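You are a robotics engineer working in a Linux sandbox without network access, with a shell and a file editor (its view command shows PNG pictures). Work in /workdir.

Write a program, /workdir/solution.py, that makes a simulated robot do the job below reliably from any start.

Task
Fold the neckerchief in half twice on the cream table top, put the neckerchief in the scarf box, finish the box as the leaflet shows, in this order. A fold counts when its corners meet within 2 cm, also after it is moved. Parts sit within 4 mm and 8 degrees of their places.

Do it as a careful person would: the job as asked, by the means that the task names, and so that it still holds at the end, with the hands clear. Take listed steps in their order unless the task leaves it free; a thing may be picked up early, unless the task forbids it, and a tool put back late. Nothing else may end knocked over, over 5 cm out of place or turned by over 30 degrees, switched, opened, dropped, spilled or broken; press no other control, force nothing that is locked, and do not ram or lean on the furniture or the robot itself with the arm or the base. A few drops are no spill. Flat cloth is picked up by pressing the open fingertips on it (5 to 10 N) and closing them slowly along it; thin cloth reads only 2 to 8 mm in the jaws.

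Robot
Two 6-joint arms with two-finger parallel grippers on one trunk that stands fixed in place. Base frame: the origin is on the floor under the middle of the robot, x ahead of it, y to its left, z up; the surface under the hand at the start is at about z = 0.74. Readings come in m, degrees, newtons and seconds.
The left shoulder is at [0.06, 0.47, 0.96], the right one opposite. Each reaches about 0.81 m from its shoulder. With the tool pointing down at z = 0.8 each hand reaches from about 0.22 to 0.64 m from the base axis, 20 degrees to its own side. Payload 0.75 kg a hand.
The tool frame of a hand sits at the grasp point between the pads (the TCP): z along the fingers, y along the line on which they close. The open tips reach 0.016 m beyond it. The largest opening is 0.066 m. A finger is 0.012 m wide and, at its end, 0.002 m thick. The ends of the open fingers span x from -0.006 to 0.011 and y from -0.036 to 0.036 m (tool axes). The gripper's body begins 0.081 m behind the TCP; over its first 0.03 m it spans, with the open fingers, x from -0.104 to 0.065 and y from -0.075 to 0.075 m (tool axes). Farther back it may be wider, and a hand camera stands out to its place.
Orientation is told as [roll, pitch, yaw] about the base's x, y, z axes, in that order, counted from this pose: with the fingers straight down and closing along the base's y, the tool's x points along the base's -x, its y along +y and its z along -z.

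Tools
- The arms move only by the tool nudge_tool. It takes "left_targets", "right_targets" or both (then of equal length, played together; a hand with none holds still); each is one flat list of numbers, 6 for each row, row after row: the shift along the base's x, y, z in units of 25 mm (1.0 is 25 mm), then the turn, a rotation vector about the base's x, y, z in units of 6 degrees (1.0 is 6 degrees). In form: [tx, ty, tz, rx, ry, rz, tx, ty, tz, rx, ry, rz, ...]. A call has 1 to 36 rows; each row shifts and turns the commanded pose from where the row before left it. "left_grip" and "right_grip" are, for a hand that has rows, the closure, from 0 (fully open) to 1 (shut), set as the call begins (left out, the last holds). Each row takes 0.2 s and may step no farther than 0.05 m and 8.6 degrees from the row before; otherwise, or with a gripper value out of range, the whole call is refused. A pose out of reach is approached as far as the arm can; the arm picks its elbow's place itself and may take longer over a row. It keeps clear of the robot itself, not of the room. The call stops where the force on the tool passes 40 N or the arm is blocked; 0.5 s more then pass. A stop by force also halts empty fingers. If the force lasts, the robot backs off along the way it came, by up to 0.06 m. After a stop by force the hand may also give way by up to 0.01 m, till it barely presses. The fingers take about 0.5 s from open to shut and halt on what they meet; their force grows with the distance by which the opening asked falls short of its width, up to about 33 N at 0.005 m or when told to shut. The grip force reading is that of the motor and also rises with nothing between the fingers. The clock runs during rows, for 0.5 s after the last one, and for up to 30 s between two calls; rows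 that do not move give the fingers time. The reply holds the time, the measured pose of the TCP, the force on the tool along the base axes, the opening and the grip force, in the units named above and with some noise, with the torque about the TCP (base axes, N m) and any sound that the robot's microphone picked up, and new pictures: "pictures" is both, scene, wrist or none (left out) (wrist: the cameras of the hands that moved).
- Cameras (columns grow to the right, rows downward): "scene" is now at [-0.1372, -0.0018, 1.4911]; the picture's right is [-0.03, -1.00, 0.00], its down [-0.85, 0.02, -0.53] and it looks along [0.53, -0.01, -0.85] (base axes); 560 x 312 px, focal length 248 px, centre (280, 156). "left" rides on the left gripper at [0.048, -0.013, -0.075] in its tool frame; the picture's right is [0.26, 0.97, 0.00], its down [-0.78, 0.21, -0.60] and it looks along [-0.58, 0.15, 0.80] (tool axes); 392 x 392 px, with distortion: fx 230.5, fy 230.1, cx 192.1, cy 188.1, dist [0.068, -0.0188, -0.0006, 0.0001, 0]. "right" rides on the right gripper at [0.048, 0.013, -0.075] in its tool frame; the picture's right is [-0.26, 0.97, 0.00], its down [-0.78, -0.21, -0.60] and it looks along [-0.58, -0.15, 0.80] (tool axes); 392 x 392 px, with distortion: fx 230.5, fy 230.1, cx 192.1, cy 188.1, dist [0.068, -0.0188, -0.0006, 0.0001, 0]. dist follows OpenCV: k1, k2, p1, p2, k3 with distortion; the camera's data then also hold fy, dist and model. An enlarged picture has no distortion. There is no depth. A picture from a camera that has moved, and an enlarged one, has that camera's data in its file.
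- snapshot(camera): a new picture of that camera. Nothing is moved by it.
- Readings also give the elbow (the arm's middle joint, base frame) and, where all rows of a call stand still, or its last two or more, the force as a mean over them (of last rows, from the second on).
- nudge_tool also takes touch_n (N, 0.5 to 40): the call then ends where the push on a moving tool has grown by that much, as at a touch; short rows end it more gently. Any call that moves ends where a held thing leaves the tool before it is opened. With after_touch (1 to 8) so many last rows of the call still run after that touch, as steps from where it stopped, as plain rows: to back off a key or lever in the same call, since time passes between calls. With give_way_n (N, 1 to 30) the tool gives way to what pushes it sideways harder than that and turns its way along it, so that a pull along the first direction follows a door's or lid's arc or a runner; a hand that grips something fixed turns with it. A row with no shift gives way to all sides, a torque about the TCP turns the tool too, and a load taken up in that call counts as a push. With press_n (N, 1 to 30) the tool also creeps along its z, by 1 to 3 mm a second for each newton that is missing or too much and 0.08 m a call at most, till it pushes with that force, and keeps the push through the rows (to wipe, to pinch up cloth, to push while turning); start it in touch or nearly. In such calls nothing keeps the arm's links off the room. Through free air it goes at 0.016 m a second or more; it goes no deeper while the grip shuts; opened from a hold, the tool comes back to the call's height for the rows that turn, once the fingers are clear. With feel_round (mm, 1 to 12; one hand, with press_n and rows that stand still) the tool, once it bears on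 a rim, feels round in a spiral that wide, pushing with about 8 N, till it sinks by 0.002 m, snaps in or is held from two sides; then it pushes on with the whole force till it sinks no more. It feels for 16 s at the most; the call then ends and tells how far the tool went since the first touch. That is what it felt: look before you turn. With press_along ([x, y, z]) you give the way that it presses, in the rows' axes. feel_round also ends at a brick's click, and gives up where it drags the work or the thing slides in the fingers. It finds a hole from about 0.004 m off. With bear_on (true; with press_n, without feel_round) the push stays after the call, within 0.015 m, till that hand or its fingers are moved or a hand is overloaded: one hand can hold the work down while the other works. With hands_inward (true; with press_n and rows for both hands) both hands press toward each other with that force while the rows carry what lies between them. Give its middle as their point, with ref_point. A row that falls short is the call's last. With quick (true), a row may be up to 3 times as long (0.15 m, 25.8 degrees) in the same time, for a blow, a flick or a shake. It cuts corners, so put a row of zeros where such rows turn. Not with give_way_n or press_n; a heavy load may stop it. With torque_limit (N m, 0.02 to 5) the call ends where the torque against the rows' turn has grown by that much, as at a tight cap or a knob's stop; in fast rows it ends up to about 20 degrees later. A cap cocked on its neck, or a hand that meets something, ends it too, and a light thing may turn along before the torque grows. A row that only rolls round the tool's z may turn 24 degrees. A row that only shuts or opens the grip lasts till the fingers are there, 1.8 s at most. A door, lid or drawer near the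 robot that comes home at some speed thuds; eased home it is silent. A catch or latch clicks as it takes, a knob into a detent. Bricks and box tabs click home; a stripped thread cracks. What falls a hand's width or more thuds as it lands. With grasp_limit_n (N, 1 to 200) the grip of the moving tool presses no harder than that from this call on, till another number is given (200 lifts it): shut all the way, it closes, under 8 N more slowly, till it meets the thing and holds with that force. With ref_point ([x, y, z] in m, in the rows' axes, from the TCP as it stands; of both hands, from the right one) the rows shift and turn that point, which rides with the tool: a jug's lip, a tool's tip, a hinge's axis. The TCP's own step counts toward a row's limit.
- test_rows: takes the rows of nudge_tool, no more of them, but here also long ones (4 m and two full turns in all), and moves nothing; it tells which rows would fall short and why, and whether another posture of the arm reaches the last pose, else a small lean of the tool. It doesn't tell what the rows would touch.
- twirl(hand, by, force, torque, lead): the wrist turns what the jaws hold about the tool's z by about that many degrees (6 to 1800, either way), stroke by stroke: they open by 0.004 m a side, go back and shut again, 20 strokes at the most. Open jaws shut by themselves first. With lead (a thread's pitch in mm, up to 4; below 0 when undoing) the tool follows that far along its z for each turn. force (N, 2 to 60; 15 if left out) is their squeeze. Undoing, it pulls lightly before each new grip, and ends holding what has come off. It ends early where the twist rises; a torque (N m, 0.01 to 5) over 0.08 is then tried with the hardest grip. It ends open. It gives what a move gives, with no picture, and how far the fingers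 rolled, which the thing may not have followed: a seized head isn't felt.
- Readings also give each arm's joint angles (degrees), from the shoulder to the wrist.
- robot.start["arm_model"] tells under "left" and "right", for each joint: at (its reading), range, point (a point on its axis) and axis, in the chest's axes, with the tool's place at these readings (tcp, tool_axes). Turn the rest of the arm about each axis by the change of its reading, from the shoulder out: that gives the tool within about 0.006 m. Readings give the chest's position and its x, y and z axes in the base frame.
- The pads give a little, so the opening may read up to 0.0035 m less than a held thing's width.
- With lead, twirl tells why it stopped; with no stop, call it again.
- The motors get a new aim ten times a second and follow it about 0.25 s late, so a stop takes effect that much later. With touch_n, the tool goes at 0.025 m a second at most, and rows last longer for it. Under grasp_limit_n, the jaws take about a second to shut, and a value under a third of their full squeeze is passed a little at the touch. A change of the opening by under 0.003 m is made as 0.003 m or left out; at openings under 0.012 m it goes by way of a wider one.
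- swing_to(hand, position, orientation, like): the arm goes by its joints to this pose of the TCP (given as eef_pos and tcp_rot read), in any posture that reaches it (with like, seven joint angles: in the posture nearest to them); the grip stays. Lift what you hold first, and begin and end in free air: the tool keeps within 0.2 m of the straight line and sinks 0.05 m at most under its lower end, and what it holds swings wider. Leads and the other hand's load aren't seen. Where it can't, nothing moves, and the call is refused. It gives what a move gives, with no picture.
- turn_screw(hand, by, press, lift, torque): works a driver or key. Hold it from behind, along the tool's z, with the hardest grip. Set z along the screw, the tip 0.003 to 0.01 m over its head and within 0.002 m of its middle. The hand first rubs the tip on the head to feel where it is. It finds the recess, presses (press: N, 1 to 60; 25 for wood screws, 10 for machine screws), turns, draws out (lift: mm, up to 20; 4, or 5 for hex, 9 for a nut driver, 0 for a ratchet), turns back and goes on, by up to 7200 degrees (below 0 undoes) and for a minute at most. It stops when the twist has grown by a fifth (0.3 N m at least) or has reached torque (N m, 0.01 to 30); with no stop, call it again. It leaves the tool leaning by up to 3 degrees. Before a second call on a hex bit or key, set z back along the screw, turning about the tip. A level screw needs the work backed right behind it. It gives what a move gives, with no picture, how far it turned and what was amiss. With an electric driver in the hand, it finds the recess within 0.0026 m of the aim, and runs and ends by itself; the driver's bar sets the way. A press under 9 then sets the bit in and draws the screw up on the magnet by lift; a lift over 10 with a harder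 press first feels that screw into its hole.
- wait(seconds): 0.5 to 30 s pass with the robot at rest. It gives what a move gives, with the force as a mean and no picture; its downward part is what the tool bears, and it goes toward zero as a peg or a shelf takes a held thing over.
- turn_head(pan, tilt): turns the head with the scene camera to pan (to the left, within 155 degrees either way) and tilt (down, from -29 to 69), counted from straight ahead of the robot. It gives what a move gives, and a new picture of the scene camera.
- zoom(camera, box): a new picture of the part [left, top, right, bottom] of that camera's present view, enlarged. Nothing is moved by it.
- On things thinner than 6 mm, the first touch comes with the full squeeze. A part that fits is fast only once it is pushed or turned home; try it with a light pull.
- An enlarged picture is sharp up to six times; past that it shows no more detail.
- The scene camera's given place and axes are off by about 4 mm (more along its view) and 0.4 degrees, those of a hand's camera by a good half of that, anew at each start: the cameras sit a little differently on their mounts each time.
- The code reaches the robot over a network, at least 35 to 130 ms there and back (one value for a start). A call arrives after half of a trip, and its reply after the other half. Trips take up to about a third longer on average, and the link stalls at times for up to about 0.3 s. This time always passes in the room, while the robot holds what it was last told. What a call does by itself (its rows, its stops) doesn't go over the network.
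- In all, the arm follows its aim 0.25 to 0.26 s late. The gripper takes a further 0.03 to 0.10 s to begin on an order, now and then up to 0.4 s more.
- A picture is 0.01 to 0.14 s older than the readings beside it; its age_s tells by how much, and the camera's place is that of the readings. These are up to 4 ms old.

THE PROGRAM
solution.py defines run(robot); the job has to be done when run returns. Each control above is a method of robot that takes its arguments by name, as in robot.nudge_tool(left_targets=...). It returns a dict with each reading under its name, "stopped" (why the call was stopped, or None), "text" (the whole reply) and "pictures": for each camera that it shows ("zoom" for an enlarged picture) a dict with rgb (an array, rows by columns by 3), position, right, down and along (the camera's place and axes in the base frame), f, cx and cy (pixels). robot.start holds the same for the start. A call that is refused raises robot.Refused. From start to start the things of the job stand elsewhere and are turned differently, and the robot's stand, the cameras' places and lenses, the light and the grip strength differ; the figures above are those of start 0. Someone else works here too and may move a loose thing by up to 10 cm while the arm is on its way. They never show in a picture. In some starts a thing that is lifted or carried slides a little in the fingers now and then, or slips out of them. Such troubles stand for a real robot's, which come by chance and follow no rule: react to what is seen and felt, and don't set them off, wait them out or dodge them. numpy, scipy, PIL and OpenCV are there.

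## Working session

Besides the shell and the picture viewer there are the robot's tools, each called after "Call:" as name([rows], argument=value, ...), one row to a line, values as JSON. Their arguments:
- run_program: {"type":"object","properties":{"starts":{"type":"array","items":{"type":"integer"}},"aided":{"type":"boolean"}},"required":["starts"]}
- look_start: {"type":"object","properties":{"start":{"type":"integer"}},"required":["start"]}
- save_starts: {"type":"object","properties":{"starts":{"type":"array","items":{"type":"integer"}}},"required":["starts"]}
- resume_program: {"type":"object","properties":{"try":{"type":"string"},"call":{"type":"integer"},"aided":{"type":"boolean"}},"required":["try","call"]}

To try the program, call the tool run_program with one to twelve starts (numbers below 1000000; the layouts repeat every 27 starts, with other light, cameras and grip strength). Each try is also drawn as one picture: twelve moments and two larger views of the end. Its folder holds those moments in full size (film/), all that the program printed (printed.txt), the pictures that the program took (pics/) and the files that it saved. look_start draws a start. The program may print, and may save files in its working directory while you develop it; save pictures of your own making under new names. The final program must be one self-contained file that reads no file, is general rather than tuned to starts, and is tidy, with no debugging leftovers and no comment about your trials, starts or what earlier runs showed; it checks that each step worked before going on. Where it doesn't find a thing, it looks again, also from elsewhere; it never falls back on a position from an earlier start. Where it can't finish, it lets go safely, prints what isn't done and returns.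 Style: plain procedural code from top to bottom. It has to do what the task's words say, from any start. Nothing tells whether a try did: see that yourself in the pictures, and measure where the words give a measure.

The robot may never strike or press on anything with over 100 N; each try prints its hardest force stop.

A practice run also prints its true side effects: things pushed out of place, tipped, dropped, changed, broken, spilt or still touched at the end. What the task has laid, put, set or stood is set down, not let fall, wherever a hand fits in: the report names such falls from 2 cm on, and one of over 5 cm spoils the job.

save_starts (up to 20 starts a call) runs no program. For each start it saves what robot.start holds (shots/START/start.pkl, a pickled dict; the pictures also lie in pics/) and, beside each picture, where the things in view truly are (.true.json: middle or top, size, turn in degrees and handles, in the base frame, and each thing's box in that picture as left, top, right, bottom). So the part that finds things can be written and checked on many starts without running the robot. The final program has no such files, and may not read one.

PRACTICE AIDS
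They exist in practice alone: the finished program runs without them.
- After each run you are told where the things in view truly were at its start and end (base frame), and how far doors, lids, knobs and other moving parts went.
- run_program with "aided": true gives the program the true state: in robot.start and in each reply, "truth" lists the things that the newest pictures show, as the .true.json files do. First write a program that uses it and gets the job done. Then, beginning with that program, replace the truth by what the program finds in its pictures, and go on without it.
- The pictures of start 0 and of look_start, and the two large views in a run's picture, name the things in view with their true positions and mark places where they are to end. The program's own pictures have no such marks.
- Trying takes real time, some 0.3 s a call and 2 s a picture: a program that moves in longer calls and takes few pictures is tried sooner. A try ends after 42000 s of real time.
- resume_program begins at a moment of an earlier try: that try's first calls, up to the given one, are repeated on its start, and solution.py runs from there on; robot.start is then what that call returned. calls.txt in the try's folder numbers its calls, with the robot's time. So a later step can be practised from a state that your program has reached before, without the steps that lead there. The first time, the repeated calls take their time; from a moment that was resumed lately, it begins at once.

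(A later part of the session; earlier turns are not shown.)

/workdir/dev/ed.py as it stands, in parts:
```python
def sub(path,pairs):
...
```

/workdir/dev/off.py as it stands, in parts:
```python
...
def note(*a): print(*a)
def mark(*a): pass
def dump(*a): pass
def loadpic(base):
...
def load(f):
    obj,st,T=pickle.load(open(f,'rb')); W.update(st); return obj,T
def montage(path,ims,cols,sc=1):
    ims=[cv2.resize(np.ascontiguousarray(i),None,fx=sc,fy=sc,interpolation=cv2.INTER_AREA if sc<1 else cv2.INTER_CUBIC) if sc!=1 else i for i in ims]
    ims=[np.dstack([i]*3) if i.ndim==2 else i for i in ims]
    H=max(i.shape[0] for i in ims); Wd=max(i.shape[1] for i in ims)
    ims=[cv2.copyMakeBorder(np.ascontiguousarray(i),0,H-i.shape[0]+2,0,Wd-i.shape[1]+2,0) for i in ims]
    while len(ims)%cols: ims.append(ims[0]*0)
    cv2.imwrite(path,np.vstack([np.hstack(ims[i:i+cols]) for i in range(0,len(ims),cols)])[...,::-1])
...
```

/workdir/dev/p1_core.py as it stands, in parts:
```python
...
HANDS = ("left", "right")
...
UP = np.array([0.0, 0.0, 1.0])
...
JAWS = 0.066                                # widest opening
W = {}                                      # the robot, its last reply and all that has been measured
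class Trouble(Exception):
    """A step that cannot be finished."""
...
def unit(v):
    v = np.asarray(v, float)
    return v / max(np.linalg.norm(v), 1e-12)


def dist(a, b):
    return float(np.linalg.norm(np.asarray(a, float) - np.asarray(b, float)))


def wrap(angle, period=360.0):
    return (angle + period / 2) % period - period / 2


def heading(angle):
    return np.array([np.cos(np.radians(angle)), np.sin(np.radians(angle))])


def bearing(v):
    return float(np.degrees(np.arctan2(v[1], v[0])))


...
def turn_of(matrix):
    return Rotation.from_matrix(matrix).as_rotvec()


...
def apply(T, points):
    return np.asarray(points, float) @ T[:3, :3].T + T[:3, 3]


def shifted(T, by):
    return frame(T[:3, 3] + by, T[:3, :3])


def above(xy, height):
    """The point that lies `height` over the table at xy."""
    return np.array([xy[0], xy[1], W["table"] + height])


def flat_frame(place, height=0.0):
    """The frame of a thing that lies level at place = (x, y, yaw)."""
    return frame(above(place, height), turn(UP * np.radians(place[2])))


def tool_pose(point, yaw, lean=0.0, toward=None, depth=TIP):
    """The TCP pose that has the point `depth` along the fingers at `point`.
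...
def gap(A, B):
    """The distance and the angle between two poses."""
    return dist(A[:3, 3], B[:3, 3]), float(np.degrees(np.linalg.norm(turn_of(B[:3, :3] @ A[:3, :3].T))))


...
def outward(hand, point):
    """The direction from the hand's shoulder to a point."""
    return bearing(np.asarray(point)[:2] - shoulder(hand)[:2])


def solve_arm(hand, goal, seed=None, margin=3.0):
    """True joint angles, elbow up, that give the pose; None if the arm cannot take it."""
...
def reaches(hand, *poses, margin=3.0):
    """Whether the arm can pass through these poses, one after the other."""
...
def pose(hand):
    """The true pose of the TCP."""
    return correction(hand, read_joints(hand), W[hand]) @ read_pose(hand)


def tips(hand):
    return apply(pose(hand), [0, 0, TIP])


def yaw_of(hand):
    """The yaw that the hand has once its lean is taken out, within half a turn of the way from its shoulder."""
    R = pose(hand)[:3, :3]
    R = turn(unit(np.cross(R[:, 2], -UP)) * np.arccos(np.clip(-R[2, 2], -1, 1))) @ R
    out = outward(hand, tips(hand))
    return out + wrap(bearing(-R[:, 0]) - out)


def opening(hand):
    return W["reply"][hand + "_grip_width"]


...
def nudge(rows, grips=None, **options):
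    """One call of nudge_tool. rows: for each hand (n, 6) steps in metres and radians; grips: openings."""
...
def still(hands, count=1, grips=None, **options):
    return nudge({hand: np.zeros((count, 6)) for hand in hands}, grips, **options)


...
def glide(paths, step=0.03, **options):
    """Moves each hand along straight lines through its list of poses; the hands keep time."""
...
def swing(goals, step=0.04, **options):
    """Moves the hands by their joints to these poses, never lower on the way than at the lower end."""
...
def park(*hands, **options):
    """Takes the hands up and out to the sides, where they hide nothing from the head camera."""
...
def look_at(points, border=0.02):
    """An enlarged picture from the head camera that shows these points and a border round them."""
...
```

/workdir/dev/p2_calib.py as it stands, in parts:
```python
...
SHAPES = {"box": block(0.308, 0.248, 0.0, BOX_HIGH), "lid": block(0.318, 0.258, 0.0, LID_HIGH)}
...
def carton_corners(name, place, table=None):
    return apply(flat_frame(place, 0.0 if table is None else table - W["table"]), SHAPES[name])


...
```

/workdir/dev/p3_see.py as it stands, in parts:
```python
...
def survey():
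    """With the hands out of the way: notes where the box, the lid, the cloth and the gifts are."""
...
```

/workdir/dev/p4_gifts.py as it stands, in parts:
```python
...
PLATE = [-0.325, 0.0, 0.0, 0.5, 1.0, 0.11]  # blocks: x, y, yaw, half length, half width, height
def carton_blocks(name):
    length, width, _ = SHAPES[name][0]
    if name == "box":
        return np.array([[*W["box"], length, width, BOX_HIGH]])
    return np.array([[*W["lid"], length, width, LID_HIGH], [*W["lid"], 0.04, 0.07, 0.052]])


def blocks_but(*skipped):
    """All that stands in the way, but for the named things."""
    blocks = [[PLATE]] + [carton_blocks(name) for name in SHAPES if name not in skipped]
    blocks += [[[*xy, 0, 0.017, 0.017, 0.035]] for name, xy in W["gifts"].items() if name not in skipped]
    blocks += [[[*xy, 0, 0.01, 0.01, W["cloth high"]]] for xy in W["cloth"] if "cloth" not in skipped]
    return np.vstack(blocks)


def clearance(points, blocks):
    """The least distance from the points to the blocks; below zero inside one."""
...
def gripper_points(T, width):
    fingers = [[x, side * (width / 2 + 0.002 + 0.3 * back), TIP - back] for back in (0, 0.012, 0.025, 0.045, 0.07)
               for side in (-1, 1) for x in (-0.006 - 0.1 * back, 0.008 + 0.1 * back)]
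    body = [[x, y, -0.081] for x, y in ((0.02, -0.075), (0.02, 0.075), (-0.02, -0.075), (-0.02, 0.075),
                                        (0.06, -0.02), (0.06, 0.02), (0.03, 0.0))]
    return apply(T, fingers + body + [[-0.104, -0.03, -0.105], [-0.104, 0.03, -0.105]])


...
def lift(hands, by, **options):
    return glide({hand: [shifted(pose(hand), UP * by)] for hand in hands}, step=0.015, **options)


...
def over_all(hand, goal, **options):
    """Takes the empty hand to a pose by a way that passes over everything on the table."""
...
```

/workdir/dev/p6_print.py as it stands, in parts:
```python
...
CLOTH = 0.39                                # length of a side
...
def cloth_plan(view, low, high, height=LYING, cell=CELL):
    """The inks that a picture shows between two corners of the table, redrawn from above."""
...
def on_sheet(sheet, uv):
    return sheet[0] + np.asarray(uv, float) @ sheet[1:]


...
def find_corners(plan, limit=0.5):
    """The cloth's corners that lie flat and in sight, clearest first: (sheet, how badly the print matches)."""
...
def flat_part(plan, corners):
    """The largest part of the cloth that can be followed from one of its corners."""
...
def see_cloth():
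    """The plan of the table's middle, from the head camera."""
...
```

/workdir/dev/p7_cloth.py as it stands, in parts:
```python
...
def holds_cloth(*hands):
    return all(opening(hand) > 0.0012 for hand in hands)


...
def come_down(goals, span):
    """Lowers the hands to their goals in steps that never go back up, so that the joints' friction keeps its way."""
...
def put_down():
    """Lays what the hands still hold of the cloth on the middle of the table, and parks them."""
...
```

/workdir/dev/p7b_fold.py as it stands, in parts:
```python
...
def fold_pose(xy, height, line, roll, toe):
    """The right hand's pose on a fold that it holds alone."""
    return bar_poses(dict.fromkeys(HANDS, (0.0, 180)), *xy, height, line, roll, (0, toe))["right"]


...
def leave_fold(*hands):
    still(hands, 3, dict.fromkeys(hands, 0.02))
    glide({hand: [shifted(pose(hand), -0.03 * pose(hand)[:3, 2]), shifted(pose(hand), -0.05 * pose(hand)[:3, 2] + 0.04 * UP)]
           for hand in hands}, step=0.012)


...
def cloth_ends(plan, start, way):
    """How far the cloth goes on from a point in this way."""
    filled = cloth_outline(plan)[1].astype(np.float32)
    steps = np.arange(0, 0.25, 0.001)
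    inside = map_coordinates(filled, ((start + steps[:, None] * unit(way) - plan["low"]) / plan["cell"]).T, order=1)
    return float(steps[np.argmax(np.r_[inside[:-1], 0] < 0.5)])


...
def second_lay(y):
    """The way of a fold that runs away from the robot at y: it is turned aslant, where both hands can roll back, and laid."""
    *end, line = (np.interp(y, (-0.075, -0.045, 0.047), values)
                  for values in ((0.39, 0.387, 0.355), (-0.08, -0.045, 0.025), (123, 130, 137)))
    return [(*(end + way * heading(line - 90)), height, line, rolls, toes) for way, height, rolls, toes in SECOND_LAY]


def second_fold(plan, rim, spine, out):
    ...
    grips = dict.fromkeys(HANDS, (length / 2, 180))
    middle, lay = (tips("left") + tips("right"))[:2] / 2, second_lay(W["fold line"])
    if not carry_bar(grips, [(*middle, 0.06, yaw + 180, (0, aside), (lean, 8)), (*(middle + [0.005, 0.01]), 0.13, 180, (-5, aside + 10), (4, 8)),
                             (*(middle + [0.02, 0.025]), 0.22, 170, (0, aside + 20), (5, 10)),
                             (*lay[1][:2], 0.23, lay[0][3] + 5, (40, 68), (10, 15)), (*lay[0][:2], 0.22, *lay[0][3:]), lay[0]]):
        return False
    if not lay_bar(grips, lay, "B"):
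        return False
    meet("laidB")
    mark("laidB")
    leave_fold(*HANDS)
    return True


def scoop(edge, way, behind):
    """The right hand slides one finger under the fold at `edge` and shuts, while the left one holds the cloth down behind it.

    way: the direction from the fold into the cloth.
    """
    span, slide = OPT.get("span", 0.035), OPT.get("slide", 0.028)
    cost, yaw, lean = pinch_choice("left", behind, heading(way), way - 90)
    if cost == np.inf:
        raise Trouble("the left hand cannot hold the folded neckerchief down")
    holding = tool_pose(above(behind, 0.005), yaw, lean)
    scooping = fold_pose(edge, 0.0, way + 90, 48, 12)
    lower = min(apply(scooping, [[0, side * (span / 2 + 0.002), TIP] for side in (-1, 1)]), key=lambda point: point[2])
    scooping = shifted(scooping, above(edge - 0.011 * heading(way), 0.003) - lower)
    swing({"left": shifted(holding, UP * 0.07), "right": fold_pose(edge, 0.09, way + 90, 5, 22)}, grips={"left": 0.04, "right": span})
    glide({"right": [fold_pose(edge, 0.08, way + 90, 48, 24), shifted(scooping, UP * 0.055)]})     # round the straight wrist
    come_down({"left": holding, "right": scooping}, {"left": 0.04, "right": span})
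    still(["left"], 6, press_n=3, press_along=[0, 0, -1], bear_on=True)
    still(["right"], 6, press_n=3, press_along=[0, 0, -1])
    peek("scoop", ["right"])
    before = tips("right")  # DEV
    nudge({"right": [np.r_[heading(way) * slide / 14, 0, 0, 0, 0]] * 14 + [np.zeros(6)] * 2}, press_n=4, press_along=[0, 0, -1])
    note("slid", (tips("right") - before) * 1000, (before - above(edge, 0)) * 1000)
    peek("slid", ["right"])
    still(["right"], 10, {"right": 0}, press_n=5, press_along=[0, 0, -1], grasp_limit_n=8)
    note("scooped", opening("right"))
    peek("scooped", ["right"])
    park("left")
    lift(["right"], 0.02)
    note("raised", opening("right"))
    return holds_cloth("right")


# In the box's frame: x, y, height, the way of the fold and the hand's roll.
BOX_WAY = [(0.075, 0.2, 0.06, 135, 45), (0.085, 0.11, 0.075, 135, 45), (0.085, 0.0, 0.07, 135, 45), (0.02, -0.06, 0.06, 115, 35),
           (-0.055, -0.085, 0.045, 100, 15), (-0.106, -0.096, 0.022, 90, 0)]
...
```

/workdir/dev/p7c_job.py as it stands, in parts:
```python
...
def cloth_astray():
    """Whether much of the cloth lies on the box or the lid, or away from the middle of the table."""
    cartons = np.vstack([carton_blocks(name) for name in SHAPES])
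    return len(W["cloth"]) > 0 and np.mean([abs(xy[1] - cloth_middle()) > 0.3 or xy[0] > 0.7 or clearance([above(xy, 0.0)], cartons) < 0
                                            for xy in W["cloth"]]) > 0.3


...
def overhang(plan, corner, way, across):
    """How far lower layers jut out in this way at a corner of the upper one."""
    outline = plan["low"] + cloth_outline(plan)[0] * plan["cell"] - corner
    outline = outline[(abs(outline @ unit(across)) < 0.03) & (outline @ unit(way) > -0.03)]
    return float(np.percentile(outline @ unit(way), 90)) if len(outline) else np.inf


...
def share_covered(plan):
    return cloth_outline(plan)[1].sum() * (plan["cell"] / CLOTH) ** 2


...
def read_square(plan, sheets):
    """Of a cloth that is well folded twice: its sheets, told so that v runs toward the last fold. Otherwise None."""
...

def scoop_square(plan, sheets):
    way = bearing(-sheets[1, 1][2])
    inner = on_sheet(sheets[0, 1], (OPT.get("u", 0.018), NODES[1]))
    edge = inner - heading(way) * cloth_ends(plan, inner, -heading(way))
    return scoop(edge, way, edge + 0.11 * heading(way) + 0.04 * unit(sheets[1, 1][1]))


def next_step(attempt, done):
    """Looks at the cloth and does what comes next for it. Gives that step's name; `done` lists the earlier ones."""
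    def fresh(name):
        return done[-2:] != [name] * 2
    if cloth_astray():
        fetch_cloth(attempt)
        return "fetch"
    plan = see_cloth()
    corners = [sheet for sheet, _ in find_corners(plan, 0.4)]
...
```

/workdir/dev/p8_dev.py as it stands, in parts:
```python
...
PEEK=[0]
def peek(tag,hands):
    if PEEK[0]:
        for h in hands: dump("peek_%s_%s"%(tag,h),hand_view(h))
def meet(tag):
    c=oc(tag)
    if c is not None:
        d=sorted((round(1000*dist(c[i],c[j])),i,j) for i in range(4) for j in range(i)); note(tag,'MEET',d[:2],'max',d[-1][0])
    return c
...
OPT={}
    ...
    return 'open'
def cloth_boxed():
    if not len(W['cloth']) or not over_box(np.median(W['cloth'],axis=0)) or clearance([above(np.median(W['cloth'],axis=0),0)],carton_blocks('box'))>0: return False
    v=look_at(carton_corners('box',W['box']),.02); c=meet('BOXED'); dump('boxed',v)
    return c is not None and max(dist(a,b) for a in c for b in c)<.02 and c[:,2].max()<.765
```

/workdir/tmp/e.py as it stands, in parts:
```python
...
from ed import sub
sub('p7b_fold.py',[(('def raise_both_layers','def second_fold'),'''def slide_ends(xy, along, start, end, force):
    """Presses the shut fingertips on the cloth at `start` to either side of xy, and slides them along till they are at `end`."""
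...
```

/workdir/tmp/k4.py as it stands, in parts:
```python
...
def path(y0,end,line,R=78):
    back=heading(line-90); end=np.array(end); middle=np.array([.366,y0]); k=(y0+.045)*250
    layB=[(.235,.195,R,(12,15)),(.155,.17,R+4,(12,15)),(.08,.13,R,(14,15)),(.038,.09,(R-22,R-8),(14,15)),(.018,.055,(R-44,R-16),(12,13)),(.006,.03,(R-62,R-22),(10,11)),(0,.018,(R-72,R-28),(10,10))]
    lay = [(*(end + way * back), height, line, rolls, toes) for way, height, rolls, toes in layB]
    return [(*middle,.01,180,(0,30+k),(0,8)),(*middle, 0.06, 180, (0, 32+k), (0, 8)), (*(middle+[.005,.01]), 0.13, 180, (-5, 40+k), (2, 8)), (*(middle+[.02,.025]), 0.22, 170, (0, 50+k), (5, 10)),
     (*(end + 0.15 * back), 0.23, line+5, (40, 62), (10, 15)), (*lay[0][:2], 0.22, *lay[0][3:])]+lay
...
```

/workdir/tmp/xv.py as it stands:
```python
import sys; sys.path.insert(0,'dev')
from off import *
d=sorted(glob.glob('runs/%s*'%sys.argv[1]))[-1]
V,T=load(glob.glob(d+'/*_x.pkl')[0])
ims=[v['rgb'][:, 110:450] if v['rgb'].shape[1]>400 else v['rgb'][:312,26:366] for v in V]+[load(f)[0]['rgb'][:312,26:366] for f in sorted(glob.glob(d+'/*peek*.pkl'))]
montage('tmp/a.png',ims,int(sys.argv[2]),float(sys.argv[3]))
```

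View /workdir/tmp/a.png

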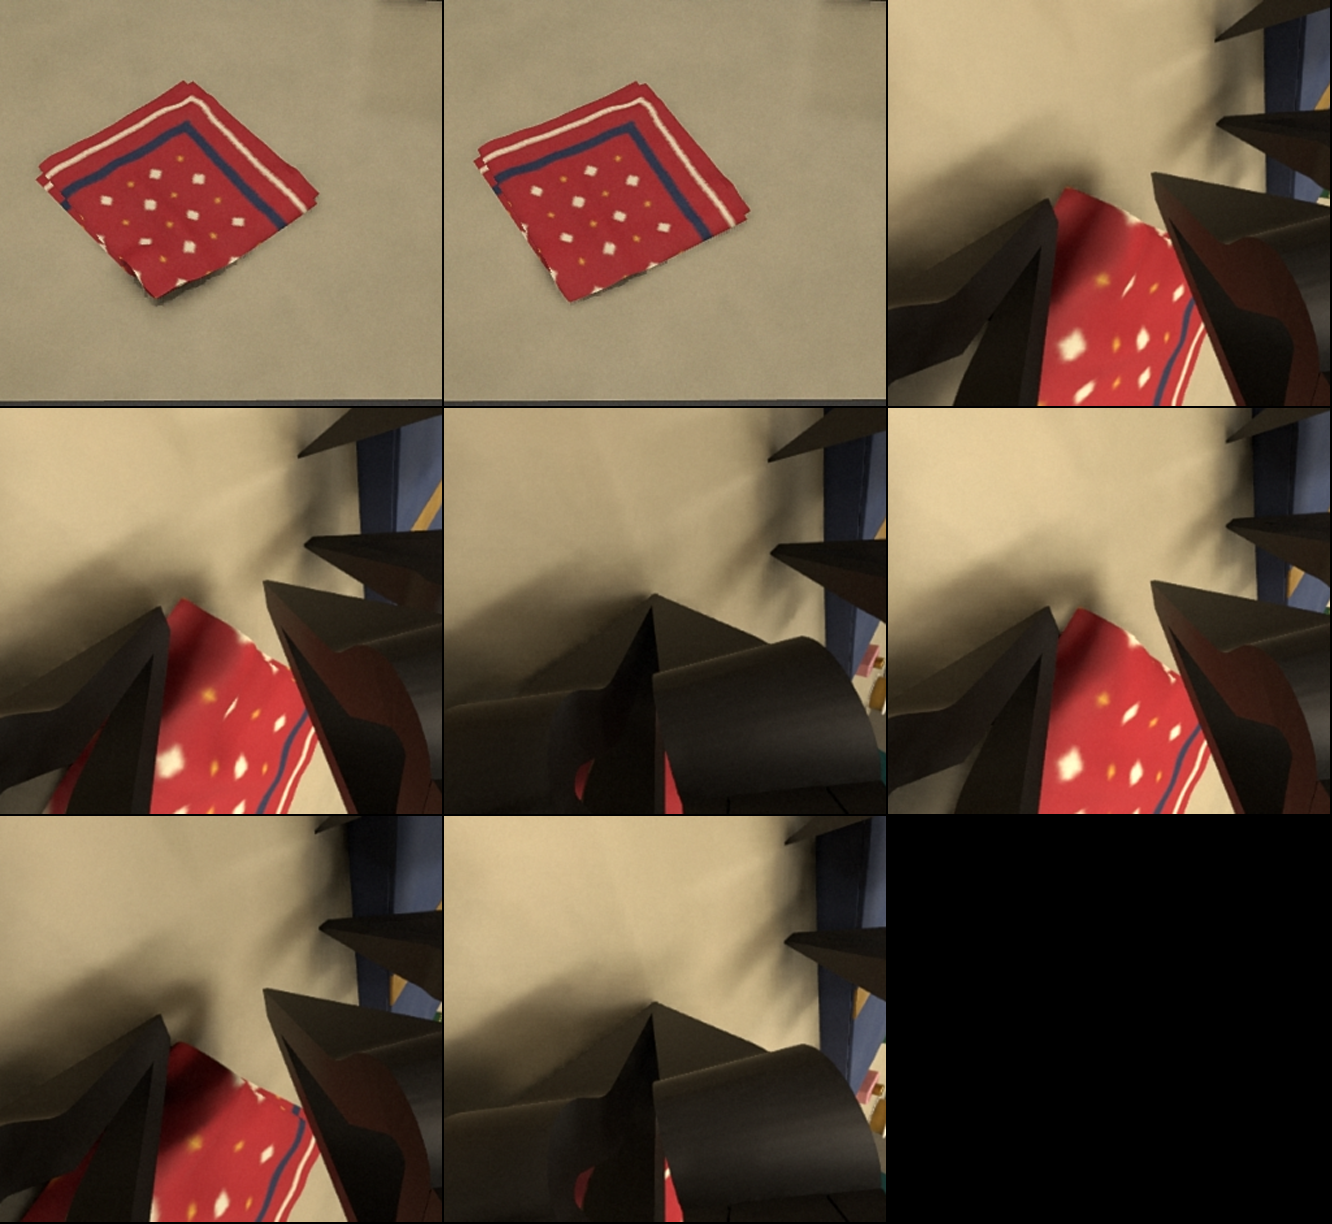

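```bash
cd /workdir; cat dev/ed.py dev/build.py; cp dev/p7b_fold.py tmp/p7b_v099.py; cp dev/p7c_job.py tmp/p7c_v099.py
python3 - <<'E'
import sys; sys.path.insert(0,'dev')
from ed import sub
sub('p7b_fold.py' if False else 'dev/p7b_fold.py' if False else 'p7b_fold', []) if False else None
E
```

```text
def sub(path,pairs):
    path='/workdir/dev/'+path; s=open(path).read()
    for a,b in pairs:
        if isinstance(a,tuple):
            i=s.index(a[0]); j=s.index(a[1],i) if a[1] else len(s); s=s[:i]+b+s[j:]
        else:
            assert a in s,a; s=s.replace(a,b)
    open(path,'w').write(s)
"""build.py main_file [mark.pkl] : concatenates dev/p*.py + main into solution.py"""
import sys,glob,zlib,base64,pickle
parts=sorted(glob.glob('/workdir/dev/p[1-7]*.py'))+['/workdir/dev/p8_dev.py']
src=''.join(open(p).read() for p in parts)
st={}
for f in sys.argv[2:]:
    b=open(f,'rb').read(); s,n=pickle.loads(b); print(f.split('/')[-2],'resume at call',n)
    s={k:v for k,v in s.items() if k!='overview'}; s['reply']={k:v for k,v in s['reply'].items() if k!='pictures'}
    st[tuple(s['reply']['left_joint angles'])+(s['reply']['time_s'],)]=base64.b64encode(zlib.compress(pickle.dumps((s,n)))).decode()
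src+="STATE = %r\n"%st+open("/workdir/dev/x_util.py").read()+open(sys.argv[1]).read()
compile(src,'solution.py','exec')
open('/workdir/solution.py','w').write(src)
```

```bash
cd /workdir; cat > tmp/k5.py <<'E'
import sys; sys.path.insert(0,'dev')
from off import *
s,n=pickle.load(open('runs/095_start6/mark_318_laidB.pkl','rb')); W.update(s)
print(W['box'],W['fold line'],np.degrees(W['right']['range']).round().tolist())
for y in (-.075,-.045,.047):
    x0,y0,h,line,_,_=second_lay(y)[-1]
    xy=np.array([x0,y0])+.07*heading(line)
    print(y,xy,line-90,'outward',outward('right',xy))
    for skew in (-5,-15,-25,-35,-45):
        row=[]
        for roll in (30,38,45):
            way=line-90+skew; q=solve_arm('right',tool_pose(above(xy,.01),way-90,0,way),None,-5)
            if q is None: q=solve_arm('right',tool_pose(above(xy,.01),way-90,20,way),None,-5)
            for r in np.linspace(20,roll,6):
                T=tool_pose(above(xy-.015*heading(way),.012),way-90,r,way); q=solve_arm('right',T,q,-5)
            row.append('%s c%.0f'%(np.degrees(q[2:]).round() if q is not None else None,1000*clearance(gripper_points(T,.034),np.array([PLATE]))))
        print(' ',skew,*row)
E
python3 tmp/k5.py
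```

```text
[ 0.386 -0.483  0.665] -0.051346679383154376 [[-175.0, 175.0], [-104.0, 70.0], [2.0, 178.0], [-175.0, 175.0], [-105.0, 126.0], [-175.0, 175.0]]
-0.075 [ 0.352 -0.021] 33.0 outward 56.9626048435216
  -5 [100. -47.  25. 168.] c54 [ 105.  -76.   24. -162.] c49 [ 108.  -98.   28. -139.] c47
  -15 [ 96. -46.  32. 177.] c49 [ 100.  -66.   32. -162.] c43 [ 103.  -82.   35. -145.] c41
  -25 None c47 [  94.  -58.   41. -161.] c42 [  96.  -70.   44. -148.] c39
  -35 [  85.  -40.   48. -171.] c48 [  87.  -52.   49. -159.] c42 [  88.  -61.   52. -150.] c40
  -45 [  78.  -37.   56. -165.] c47 [  79.  -46.   58. -157.] c42 [  79.  -54.   61. -150.] c36
-0.045 [0.342 0.009] 40.0 outward 59.498631258637445
  -5 [ 96. -41.  24. 157.] c50 None c46 [ 105. -101.   24. -142.] c44
  -15 [ 92. -43.  31. 168.] c42 [  97.  -65.   29. -168.] c37 [ 100.  -84.   32. -149.] c35
  -25 [ 88. -42.  38. 177.] c38 [  91.  -58.   38. -166.] c33 [  94.  -72.   40. -152.] c30
  -35 [  82.  -39.   46. -177.] c37 [  84.  -52.   47. -164.] c32 [  86.  -62.   49. -154.] c29
  -45 [  75.  -37.   55. -171.] c37 [  76.  -47.   56. -161.] c32 [  76.  -55.   59. -154.] c29
0.047 [0.304 0.073] 47.0 outward 65.81375961542346
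  -5 [ 85. -33.  28. 147.] c20 [ 91. -60.  22. 174.] c16 [  95.  -89.   23. -156.] c14
  -15 [ 80. -36.  35. 159.] c9 [ 86. -57.  31. 180.] c5 [  90.  -76.   32. -160.] c2
  -25 [ 75. -37.  43. 169.] c2 None c-3 [  82.  -66.   41. -162.] c-5
  -35 [ 68. -36.  51. 176.] c-1 [  71.  -48.   50. -172.] c-6 [  74.  -58.   51. -162.] c-9
  -45 [  59.  -34.   60. -178.] c-0 [  61.  -44.   60. -169.] c-6 [  62.  -52.   62. -162.] c-8
```

```bash
cd /workdir; python3 - <<'E'
import sys; sys.path.insert(0,'dev')
from ed import sub
sub('p7b_fold.py',[(('    meet("laidB")\n',None),'''    meet("laidB")
    mark("laidB")
    leave_square()
    return True


def leave_square():
    """Lets go of the square, drawn round a little so that its closed corner lies well clear of the robot."""
    leave_fold("left")
    *_, line, (_, roll), (_, toe) = second_lay(W["fold line"])[-1]
    glide({"right": [fold_pose(tips("right")[:2] + 0.07 * heading(line - 145), 0.016, line + 18, roll - 14, toe)]}, step=0.012)
    leave_fold("right")


SCOOP_SPAN, SCOOP_LEAN = 0.034, 45


def scoop_pose(xy, way):
    """The pose in which the lower fingertip stands on the table at xy and points this way."""
    T = tool_pose(above(xy, 0.0), way + 90, SCOOP_LEAN, way)
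    return shifted(T, (SCOOP_SPAN / 2 + 0.002) * T[:3, 1] * np.sign(T[2, 1]) + 0.002 * UP)


def scoop(edge, inward):
    """The right hand slides one finger under the fold at `edge`, about in the direction `inward`, and shuts."""
    blocks = blocks_but("cloth")
    for way in inward + np.array([0, -10, 10, -20, 20, -30, 30]):
        start, end = (scoop_pose(edge + along * heading(way), way) for along in (-0.024, 0.02))
        if abs(wrap(way - outward("right", edge))) > 20 and clearance(gripper_points(start, SCOOP_SPAN), blocks) > 0.018 and reaches(
                "right", tool_pose(above(edge, 0.1), way + 90, 20, way), shifted(start, UP * 0.06), start, end):
            break
    else:
        raise Trouble("the folded neckerchief cannot be reached")
    swing({"right": tool_pose(above(edge, 0.1), way + 90, 20, way)}, grips={"right": SCOOP_SPAN})
    come_down({"right": start}, SCOOP_SPAN)
    still(["right"], 6, press_n=3, press_along=[0, 0, -1])
    note("scoop", edge, inward, way, (pose("right") - start)[:3, 3] * 1000)
    peek("scoop", ["right"])
    step = np.r_[(end - pose("right"))[:2, 3] / 16, 0, 0, 0, 0]
    nudge({"right": [step] * 16 + [np.zeros(6)] * 2}, press_n=3, press_along=[0, 0, -1])
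    note("slid", (pose("right") - end)[:3, 3] * 1000)
    peek("slid", ["right"])
    still(["right"], 10, {"right": 0}, press_n=3, press_along=[0, 0, -1], grasp_limit_n=8)
    note("scooped", opening("right"))
    lift(["right"], 0.02)
    note("raised", opening("right"))
    return holds_cloth("right")


TRAIL = 0.21                                # the square swings round behind the hand like a trailer of this length
BOX_WAY = [(0.085, 0.03), (0.085, 0.0), (0.02, -0.06), (-0.055, -0.088), (-0.104, -0.104)]     # in the box's frame


def draw_into_box(trailing):
    """The right hand draws the square, whose middle lies in the direction `trailing` from it, over the box's wall.

    It never pushes the cloth, and the last stretch, across the compartment, turns the square in line with the walls.
    """
    box, xy = flat_frame(W["box"]), tips("right")[:2]
    twist, path, lean = yaw_of("right") - trailing, [], SCOOP_LEAN
    goals = apply(box, np.c_[BOX_WAY, np.zeros(len(BOX_WAY))])[:, :2]
    for goal in goals:
        while dist(xy, goal) > 0.008 and len(path) < 120:
            turned = np.clip(wrap(bearing(xy - goal) - trailing), -75, 75)
            xy = xy - 0.01 * heading(trailing + turned)
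            trailing += np.degrees(0.01 / TRAIL * np.sin(np.radians(turned)))
            to_wall = apply(np.linalg.inv(box), [*xy, 0])[1] - SHAPES["box"][0][1]
            height = min(np.interp(to_wall, (0.03, 0.13), (0.075, 0.03)), np.interp(dist(xy, goals[-1]), (0, 0.2), (0.022, 0.075)))
            lean = max(lean - 3, min(100 * dist(xy, goals[-1]), 12))
            yaw = np.clip(trailing + twist, *outward("right", xy) + np.array([-150, 150]))
            path.append(tool_pose(above(xy, height), yaw, lean, trailing if len(path) > 10 else yaw - 90))
    note("draw", len(path), trailing)
    for part in (path[:4:2], path[4::2] + path[-1:]):
        glide({"right": part}, step=0.021)
        if not holds_cloth("right") or gap(pose("right"), part[-1])[0] > 0.03:
            return False
    still(["right"], 3, {"right": 0.02})
    lift(["right"], 0.08)
    return True
''')])
sub('p7c_job.py',[(('def scoop_square','def next_step'),'''def box_square(plan, sheets):
    """Takes the square next to its closed corner, which stands a little off the table, and draws it into the box."""
    sheet = sheets.get((2, 2), sheets[1, 1])
    inner = on_sheet(sheet, (CLOTH / 2 - OPT.get("a", 0.017), 0.15))
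    edge = inner + unit(sheet[2]) * cloth_ends(plan, inner, sheet[2])
    if scoop(edge, bearing(-sheet[2]) - 25):
        draw_into_box(bearing(on_sheet(sheet, (CLOTH / 4, CLOTH / 4)) - edge))


''')])
E
cat > dev/m_x.py <<'E'
@guarded
def run(V):
    PEEK[0]=1
    leave_square(); park(*HANDS)
    for k in range(2):
        plan=see_cloth(); V.append(plan['view']); meet('before')
        if 'MOCK' in globals():
            *_,line,_,_=second_lay(W['fold line'])[-1]; line+=18; R=np.array(second_lay(W['fold line'])[-1][:2])-.095*heading(line-18)+.07*heading(line-163)
            sq={(1,1):np.array([R+.195*heading(line-90),heading(line),-heading(line-90)])}; globals()['cloth_ends']=lambda *a:.045
        else: sq=read_square(plan,flat_part(plan,[s for s,_ in find_corners(plan,.4)]))
        if sq is None: note('no square'); break
        box_square(plan,sq); put_down(); survey()
        if cloth_boxed() or cloth_astray(): break
    meet('end'); V.append(look_at(carton_corners('box',W['box']),.04))
E
python3 dev/build.py dev/m_x.py runs/095_start6/mark_318_laidB.pkl; python3 dev/mock.py runs/095_start6/mark_318_laidB.pkl v | tail -32; cat tmp/mock/log.txt | cut -c1-200; grep -n "SHAPES =" -A4 dev/p2_calib.py; grep -n "fold line\|cloth middle" dev/p2_calib.py
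```

```text
095_start6 resume at call 318
MOCK 324 right rows 2 q [24. 25. 99. 42. 38. 24.] step [0. 2. 1. 3. 2. 3.]
MOCK 325 left rows 24 q [-40.  -9. 104.   2.  83. -40.] step [4. 2. 1. 0. 1. 2.]
MOCK 325 right rows 24 q [-39. -10. 105.  -4.  83. -37.] step [3. 1. 0. 2. 2. 3.]
MOCK 328 right rows 24 q [ 60.  30.  90. -21.  44. -38.] step [4. 2. 1. 1. 2. 0.]
MOCK 329 right rows 4 q [ 69.  32. 110. -88.  30.  33.] step [ 2.  2.  6. 20.  8. 22.]
MOCK 330 right rows 1 q [ 69.  34. 110. -91.  30.  36.] step [0. 2. 0. 3. 0. 3.]
MOCK 331 right rows 1 q [ 69.  35. 110. -92.  29.  38.] step [0. 1. 0. 2. 0. 2.]
MOCK 332 right rows 1 q [ 69.  36. 110. -94.  29.  39.] step [0. 1. 0. 1. 0. 2.]
MOCK 333 right rows 1 q [ 69.  37. 110. -95.  29.  41.] step [0. 1. 0. 1. 0. 1.]
MOCK 334 right rows 1 q [ 69.  37. 109. -96.  29.  42.] step [0. 1. 0. 1. 0. 1.]
MOCK 341 right rows 2 q [ 64.  38. 102. -87.  27.  28.] step [0. 1. 0. 2. 0. 3.]
MOCK 342 right rows 3 q [ 58.  35. 106. -71.  16.   2.] step [ 2.  2.  2.  9.  4. 13.]
MOCK 343 right rows 21 q [  18.   21.  111.   11.   41. -159.] step [ 3.  1.  3. 17.  4. 20.]
MOCK 344 right rows 21 q [ -27.   10.  143.   -4.   26. -147.] step [3. 2. 4. 4. 3. 5.]
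MOCK 346 right rows 6 q [ -27.   -5.  139.   -4.   45. -147.] step [0. 3. 1. 0. 3. 0.]
MOCK 347 right rows 1 q [ -27.  -10.  136.   -4.   51. -147.] step [0. 4. 2. 0. 7. 0.]
MOCK 348 right rows 17 q [-39. -10. 105.  -4.  83. -37.] step [1. 0. 2. 0. 2. 6.]
MOCK 356 right rows 24 q [ 60.  30.  90. -21.  44. -38.] step [4. 2. 1. 1. 2. 0.]
MOCK 357 right rows 4 q [ 69.  32. 110. -88.  30.  33.] step [ 2.  2.  6. 20.  8. 22.]
MOCK 358 right rows 1 q [ 69.  34. 110. -91.  30.  36.] step [0. 2. 0. 3. 0. 3.]
MOCK 359 right rows 1 q [ 69.  35. 110. -92.  29.  38.] step [0. 1. 0. 2. 0. 2.]
MOCK 360 right rows 1 q [ 69.  36. 110. -94.  29.  39.] step [0. 1. 0. 1. 0. 2.]
MOCK 361 right rows 1 q [ 69.  37. 110. -95.  29.  41.] step [0. 1. 0. 1. 0. 1.]
MOCK 362 right rows 1 q [ 69.  37. 109. -96.  29.  42.] step [0. 1. 0. 1. 0. 1.]
MOCK 369 right rows 2 q [ 64.  38. 102. -87.  27.  28.] step [0. 1. 0. 2. 0. 3.]
MOCK 370 right rows 3 q [ 58.  35. 106. -71.  16.   2.] step [ 2.  2.  2.  9.  4. 13.]
MOCK 371 right rows 21 q [  18.   21.  111.   11.   41. -159.] step [ 3.  1.  3. 17.  4. 20.]
MOCK 372 right rows 21 q [ -27.   10.  142.   -4.   26. -147.] step [3. 2. 4. 4. 3. 5.]
MOCK 374 right rows 6 q [ -27.   -5.  139.   -4.   45. -147.] step [0. 3. 1. 0. 3. 0.]
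MOCK 375 right rows 1 q [ -27.  -10.  136.   -4.   51. -147.] step [0. 4. 2. 0. 7. 0.]
MOCK 376 right rows 17 q [-39. -10. 105.  -4.  83. -37.] step [1. 0. 2. 0. 2. 6.]
ok
549 #318 resumed 318 ['stopped', 'text', 'time_s', 'left_eef_pos', 'left_tcp_rot', 'left_ft_force']
549 #336 down [array([-0.019, -0.011,  2.994])]
549 #337 scoop [ 0.365 -0.048] 31.51910814393065 21.51910814393065 [-0.019 -0.011  2.994]
549 #339 slid [-0.633 -0.032  2.548]
549 #341 scooped 0.0032
549 #342 raised 0.0032
549 #342 draw 67 49.94510860242802
549 #364 down [array([-0.019, -0.011,  2.994])]
549 #365 scoop [ 0.365 -0.048] 31.51910814393065 21.51910814393065 [-0.019 -0.011  2.994]
549 #367 slid [-0.633 -0.032  2.548]
549 #369 scooped 0.0032
549 #370 raised 0.0032
549 #370 draw 67 49.92358742302302
11:SHAPES = {"box": block(0.308, 0.248, 0.0, BOX_HIGH), "lid": block(0.318, 0.258, 0.0, LID_HIGH)}
12-
13-
14-def find_carton(name, view):
15-    """The rough place (x, y, yaw of the long side) of the box or the lid, or None."""
169:    W["cloth middle"] = float(np.clip(0.0, *free) if free[0] < free[1] else np.mean(free))
170:    W["fold line"] = float(max(np.clip(free[1], -0.075, -0.045), free[0] - 0.025))
```

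Call:
resume_program(try="095_start6", call=318, aided=true)

```text
start 6: the program ran to its end; ended at 611 s after 40 calls; force stops 0; side effects: none; picture: runs/100_start6/film.png
truly, at the start (base frame, m): neckerchief middle [0.38, -0.123, 0.76], its own corners [[0.414, -0.033, 0.741], [0.317, -0.112, 0.741], [0.322, -0.271, 0.741], [0.467, -0.089, 0.741]], 22% lying open; cream table top top [0.56, -0.1, 0.74], turned -90.0 degrees; scarf box top [0.359, -0.485, 0.744], turned -90.0 degrees; scarf box lid middle [0.367, 0.352, 0.766], turned -171.0 degrees; scent bottle middle [0.558, 0.107, 0.756], turned -157.0 degrees; cedar block middle [0.614, -0.121, 0.755], turned -166.0 degrees; ring case middle [0.555, 0.393, 0.755], turned 146.0 degrees; guest soap middle [0.604, -0.235, 0.754], turned 100.0 degrees; lip balm middle [0.582, -0.404, 0.754], turned 137.0 degrees; scarf box middle [0.39, -0.485, 0.76], turned -90.0 degrees; leaflet middle [0.778, -0.477, 0.873], turned -95.0 degrees
truly, at the end (base frame, m): neckerchief middle [0.34, -0.525, 0.75], its own corners [[0.446, -0.447, 0.746], [0.447, -0.45, 0.748], [0.441, -0.447, 0.745], [0.442, -0.442, 0.746]], 23% lying open; cream table top top [0.56, -0.1, 0.74], turned -90.0 degrees; scarf box top [0.357, -0.486, 0.744], turned -90.0 degrees; scarf box lid middle [0.367, 0.352, 0.766], turned -171.0 degrees; scent bottle middle [0.565, 0.297, 0.756], turned -89.0 degrees; cedar block middle [0.381, -0.68, 0.755], turned 135.0 degrees; ring case middle [0.555, 0.393, 0.755], turned 146.0 degrees; guest soap middle [0.458, -0.682, 0.754], turned 45.0 degrees; lip balm middle [0.537, -0.681, 0.754], turned 45.0 degrees; scarf box middle [0.388, -0.486, 0.76], turned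 -90.0 degrees
```

```bash
cd /workdir; cat runs/100*/log.txt | cut -c1-200; python3 tmp/xv.py 100 4 1.1
```

```text
549 #318 resumed 318 ['stopped', 'text', 'time_s', 'left_eef_pos', 'left_tcp_rot', 'left_ft_force']
565 #328 before [ 0.589 -0.01   0.742  0.585 -0.013  0.744  0.581 -0.003  0.741  0.586  0.     0.742] 0.27
565 #328 before MEET [(5, 1, 0), (6, 3, 2)] max 13
565 #328 TWICE [-1.779  7.771 -2.219 -9.412] 0.2554898093359632
578 #336 down [array([0.244, 1.985, 4.372])]
580 #337 scoop [ 0.343 -0.078] 36.29435321011192 16.29435321011192 [0.411 2.081 1.302]
585 #339 slid [-2.136 -2.286  1.573]
590 #341 scooped 0.0034
592 #342 raised 0.003
592 #342 draw 64 50.60233866192173
610 #356 BOXED [ 0.446 -0.447  0.746  0.447 -0.45   0.748  0.441 -0.447  0.745  0.442 -0.442  0.746] 0.23
610 #356 BOXED MEET [(4, 1, 0), (5, 2, 0)] max 10
610 #357 end [ 0.446 -0.447  0.746  0.447 -0.45   0.748  0.441 -0.447  0.745  0.442 -0.442  0.746] 0.23
610 #357 end MEET [(4, 1, 0), (5, 2, 0)] max 10
```

View /workdir/tmp/a.png

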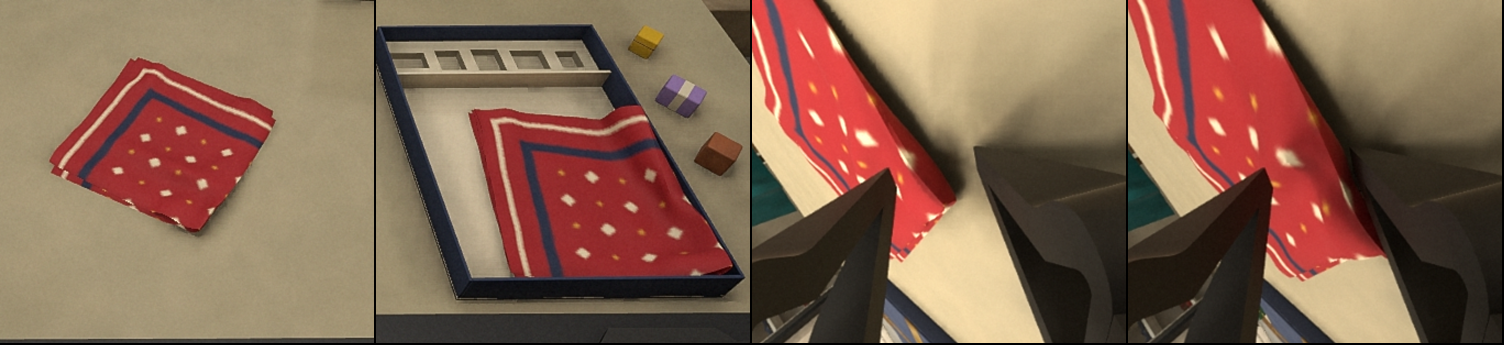

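```bash
cd /workdir
python3 - <<'E'
import sys; sys.path.insert(0,'dev')
from ed import sub
sub('p7b_fold.py',[("BOX_WAY = [(0.085, 0.03), (0.085, 0.0), (0.02, -0.06), (-0.055, -0.088), (-0.104, -0.104)] ","BOX_WAY = [(0.07, 0.04), (0.07, 0.01), (0.015, -0.042), (-0.04, -0.07), (-0.097, -0.088)] ")])
sub('p7c_job.py',[('def next_step','''COMPARTMENT, COMPARTMENT_HALF, BOX_FLOOR = np.array([-0.029, 0.0]), 0.123, 0.004     # in the box's frame


def square_in_box():
    """Of a cloth that lies well folded in the box: its middle and its turn from the walls. Otherwise None."""
    box = flat_frame(W["box"])
    view = look_at(carton_corners("box", W["box"]), 0.02)
    plan = cloth_plan(view, W["box"][:2] - [0.2, 0.2], W["box"][:2] + [0.16, 0.22], BOX_FLOOR + 0.003)
    dump("boxed", view)
    sheets = flat_part(plan, [sheet for sheet, _ in find_corners(plan, 0.5)])
    if (0, 0) not in sheets or len(sheets) < 3 or share_covered(plan) > 0.32:
        return None
    corner, u, v = sheets[0, 0]
    juts = overhang(plan, corner, -u, v), overhang(plan, corner, -v, u)
    sheet = sheets.get((1, 1), sheets[0, 0])
    middle, turned = on_sheet(sheet, (CLOTH / 4, CLOTH / 4)), wrap(bearing(sheet[1] + sheet[2]) - 45 - W["box"][2], 90)
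    note("IN BOX", np.array(juts) * 1000, len(sheets), share_covered(plan), (apply(np.linalg.inv(box), [*middle, 0])[:2] - COMPARTMENT) * 1000, turned)
    return (middle, turned) if max(juts) < 0.018 else None


def slide_square(middle, shift, angle):
    """Bears on the square with the open fingertips, under which all layers move together, and shifts and turns it."""
    yaw = outward("right", middle)
    start, end = tool_pose(above(middle, BOX_FLOOR + 0.007), yaw), tool_pose(above(middle + shift, BOX_FLOOR + 0.004), yaw + angle)
    over_all("right", shifted(start, UP * 0.07), grips={"right": JAWS})
    come_down({"right": start}, JAWS)
    still(["right"], 6, press_n=3, press_along=[0, 0, -1])
    end = shifted(end, (pose("right") - start)[:3, 3])
    for _ in range(2):
        left = np.r_[(end - pose("right"))[:2, 3], 0, 0, 0, turn_of(end[:3, :3] @ pose("right")[:3, :3].T)[2]]
        count = int(np.linalg.norm(left[:2]) / 0.004) + 4
        nudge({"right": [left / count] * min(count, 34) + [np.zeros(6)] * 2}, press_n=3, press_along=[0, 0, -1])
        note("slide", (pose("right") - end)[:3, 3] * 1000, gap(pose("right"), end)[1])
    lift(["right"], 0.07)


def cloth_boxed():
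    """Whether the cloth lies folded in its compartment; if it lies too near a wall, it is slid to the middle first."""
    for attempt in range(4):
        box = flat_frame(W["box"])
        inside = [clearance([above(xy, 0.0)], carton_blocks("box")) < 0 for xy in W["cloth"]]
        square = square_in_box() if np.sum(inside) > 0.4 * len(inside) else None
        if square is None:
            return False
        meet("BOXED")
        middle, turned = square
        shift = apply(box, [*COMPARTMENT, 0])[:2] - middle
        room = COMPARTMENT_HALF - CLOTH / 4 * abs(heading(turned)).sum() - abs(shift @ box[:2, :2]).max()
        if room > (0.004 if attempt == 0 else -0.004):
            return True
        slide_square(middle, shift, -turned)
        survey()
    return False


def next_step''')])
sub('p8_dev.py',[(('def cloth_boxed',None),'')])
E
cat > tmp/inbox.py <<'E'
import sys; sys.path.insert(0,'dev')
from off import *
ims=[]
for f in sorted(glob.glob('runs/*/*_boxed.pkl')):
    v,T=load(f); globals()['look_at']=lambda *a:v
    c=np.array(T['neckerchief']['own_corners']); print(f,'true',round(1000*max(dist(a,b) for a in c for b in c)),end=' ')
    print(square_in_box() is not None); ims.append(v['rgb'][:,90:470])
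montage('tmp/a.png',ims,4,1)
E
python3 tmp/inbox.py
```

```text
Traceback (most recent call last):
  File "/workdir/tmp/inbox.py", line 5, in <module>
    v,T=load(f); globals()['look_at']=lambda *a:v
        ~~~~^^^
  File "/workdir/dev/off.py", line 19, in load
    obj,st,T=pickle.load(open(f,'rb')); W.update(st); return obj,T
    ^^^^^^^^
ValueError: not enough values to unpack (expected 3, got 2)
```

```bash
cd /workdir; sed -i "s#runs/\*/\*_boxed.pkl#runs/*/[0-9]*_boxed.pkl#" tmp/inbox.py; sed -i "s/^def dump(\*a): pass/def dump(*a): pass\ndef meet(*a): pass/" dev/off.py; python3 tmp/inbox.py
```

```text
runs/095_start0/318_boxed.pkl true 8 Traceback (most recent call last):
  File "/workdir/tmp/inbox.py", line 7, in <module>
    print(square_in_box() is not None); ims.append(v['rgb'][:,90:470])
          ~~~~~~~~~~~~~^^
  File "/workdir/dev/p7c_job.py", line 138, in square_in_box
    view = look_at(carton_corners("box", W["box"]), 0.02)
  File "/workdir/dev/p1_core.py", line 410, in look_at
    return view_of(W["robot"].zoom(camera="scene", box=box)["pictures"]["zoom"], "scene")
                   ~^^^^^^^^^
KeyError: 'robot'
```

```bash
cd /workdir; sed -i "s/globals()\['look_at'\]=/off.look_at=/; s/^from off import \*/from off import *; import off/" tmp/inbox.py; python3 tmp/inbox.py
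```

```text
runs/095_start0/318_boxed.pkl true 8 IN BOX [-2.646  1.561] 9 0.23826429980276134 [-12.226  16.406] 9.454780601127368
True
runs/095_start6/337_boxed.pkl true 9 IN BOX [-2.881  1.553] 8 0.23952662721893492 [-12.484  12.553] 9.035896910392836
True
runs/100_start6/356_boxed.pkl true 10 IN BOX [-0.918  8.409] 8 0.24807363576594346 [-20.321 -43.609] -10.41778140759186
True
```

```bash
cd /workdir; python3 - <<'E'
import sys; sys.path.insert(0,'dev')
from ed import sub
sub('p7b_fold.py',[("BOX_WAY = [(0.07, 0.04), (0.07, 0.01), (0.015, -0.042), (-0.04, -0.07), (-0.097, -0.088)] ","BOX_WAY = [(0.06, 0.04), (0.06, 0.01), (0.01, -0.04), (-0.035, -0.068), (-0.075, -0.083)] ")])
E
cat > dev/m_x.py <<'E'
@guarded
def run(V):
    leave_square(); park(*HANDS)
    plan=see_cloth(); V.append(plan['view']); meet('before')
    if 'MOCK' in globals():
        *_,line,_,_=second_lay(W['fold line'])[-1]; line+=18; R=np.array(second_lay(W['fold line'])[-1][:2])-.095*heading(line-18)+.07*heading(line-163)
        sq={(1,1):np.array([R+.195*heading(line-90),heading(line),-heading(line-90)])}; globals()['cloth_ends']=lambda *a:.045
        globals()['square_in_box']=lambda:(W['box'][:2]-[.03,.01],5.)
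    else: sq=read_square(plan,flat_part(plan,[s for s,_ in find_corners(plan,.4)]))
    box_square(plan,sq); put_down(); survey()
    V.append(look_at(carton_corners('box',W['box']),.04)); meet('in')
    middle,turned=square_in_box()
    slide_square(middle,np.array([-.012,.03]),12); survey(); V.append(look_at(carton_corners('box',W['box']),.04))
    note('boxed',cloth_boxed())
    meet('end'); V.append(look_at(carton_corners('box',W['box']),.04)); mark('gifts')
E
python3 dev/build.py dev/m_x.py runs/095_start6/mark_318_laidB.pkl; python3 dev/mock.py runs/095_start6/mark_318_laidB.pkl | tail; cat tmp/mock/log.txt | cut -c1-200
```

```text
095_start6 resume at call 318
ok
549 #318 resumed 318 ['stopped', 'text', 'time_s', 'left_eef_pos', 'left_tcp_rot', 'left_ft_force']
549 #336 down [array([-0.019, -0.011,  2.994])]
549 #337 scoop [ 0.365 -0.048] 31.51910814393065 21.51910814393065 [-0.019 -0.011  2.994]
549 #338 slid [-0.633 -0.032  2.548]
549 #339 scooped 0.0032
549 #340 raised 0.0032
549 #340 draw 60 58.486171638728095
549 #363 down [array([-0.031,  0.003,  3.003])]
549 #365 slide [-0.229 -0.836  3.164] 0.2710071583428374
549 #366 slide [-0.006 -0.017  3.17 ] 0.2636431728815226
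549 #375 boxed False
```

Call:
resume_program(try="095_start6", call=318, aided=true)

```text
start 6: the program ran to its end; ended at 634 s after 61 calls; force stops 1, the hardest at 121 N; side effects: none; picture: runs/101_start6/film.png
truly, at the start (base frame, m): neckerchief middle [0.38, -0.123, 0.76], its own corners [[0.414, -0.033, 0.741], [0.317, -0.112, 0.741], [0.322, -0.271, 0.741], [0.467, -0.089, 0.741]], 22% lying open; cream table top top [0.56, -0.1, 0.74], turned -90.0 degrees; scarf box top [0.359, -0.485, 0.744], turned -90.0 degrees; scarf box lid middle [0.367, 0.352, 0.766], turned -171.0 degrees; scent bottle middle [0.558, 0.107, 0.756], turned -157.0 degrees; cedar block middle [0.614, -0.121, 0.755], turned -166.0 degrees; ring case middle [0.555, 0.393, 0.755], turned 146.0 degrees; guest soap middle [0.604, -0.235, 0.754], turned 100.0 degrees; lip balm middle [0.582, -0.404, 0.754], turned 137.0 degrees; scarf box middle [0.39, -0.485, 0.76], turned -90.0 degrees; leaflet middle [0.778, -0.477, 0.873], turned -95.0 degrees
truly, at the end (base frame, m): neckerchief middle [0.365, -0.486, 0.747], its own corners [[0.462, -0.392, 0.746], [0.453, -0.395, 0.748], [0.455, -0.392, 0.745], [0.456, -0.388, 0.746]], 27% lying open; cream table top top [0.56, -0.1, 0.74], turned -90.0 degrees; scarf box top [0.357, -0.486, 0.744], turned -90.0 degrees; scarf box lid middle [0.367, 0.352, 0.766], turned -171.0 degrees; scent bottle middle [0.565, 0.297, 0.756], turned -89.0 degrees; cedar block middle [0.381, -0.68, 0.755], turned 135.0 degrees; ring case middle [0.555, 0.393, 0.755], turned 146.0 degrees; guest soap middle [0.458, -0.682, 0.754], turned 45.0 degrees; lip balm middle [0.537, -0.681, 0.754], turned 45.0 degrees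; scarf box middle [0.388, -0.486, 0.76], turned -90.0 degrees
```

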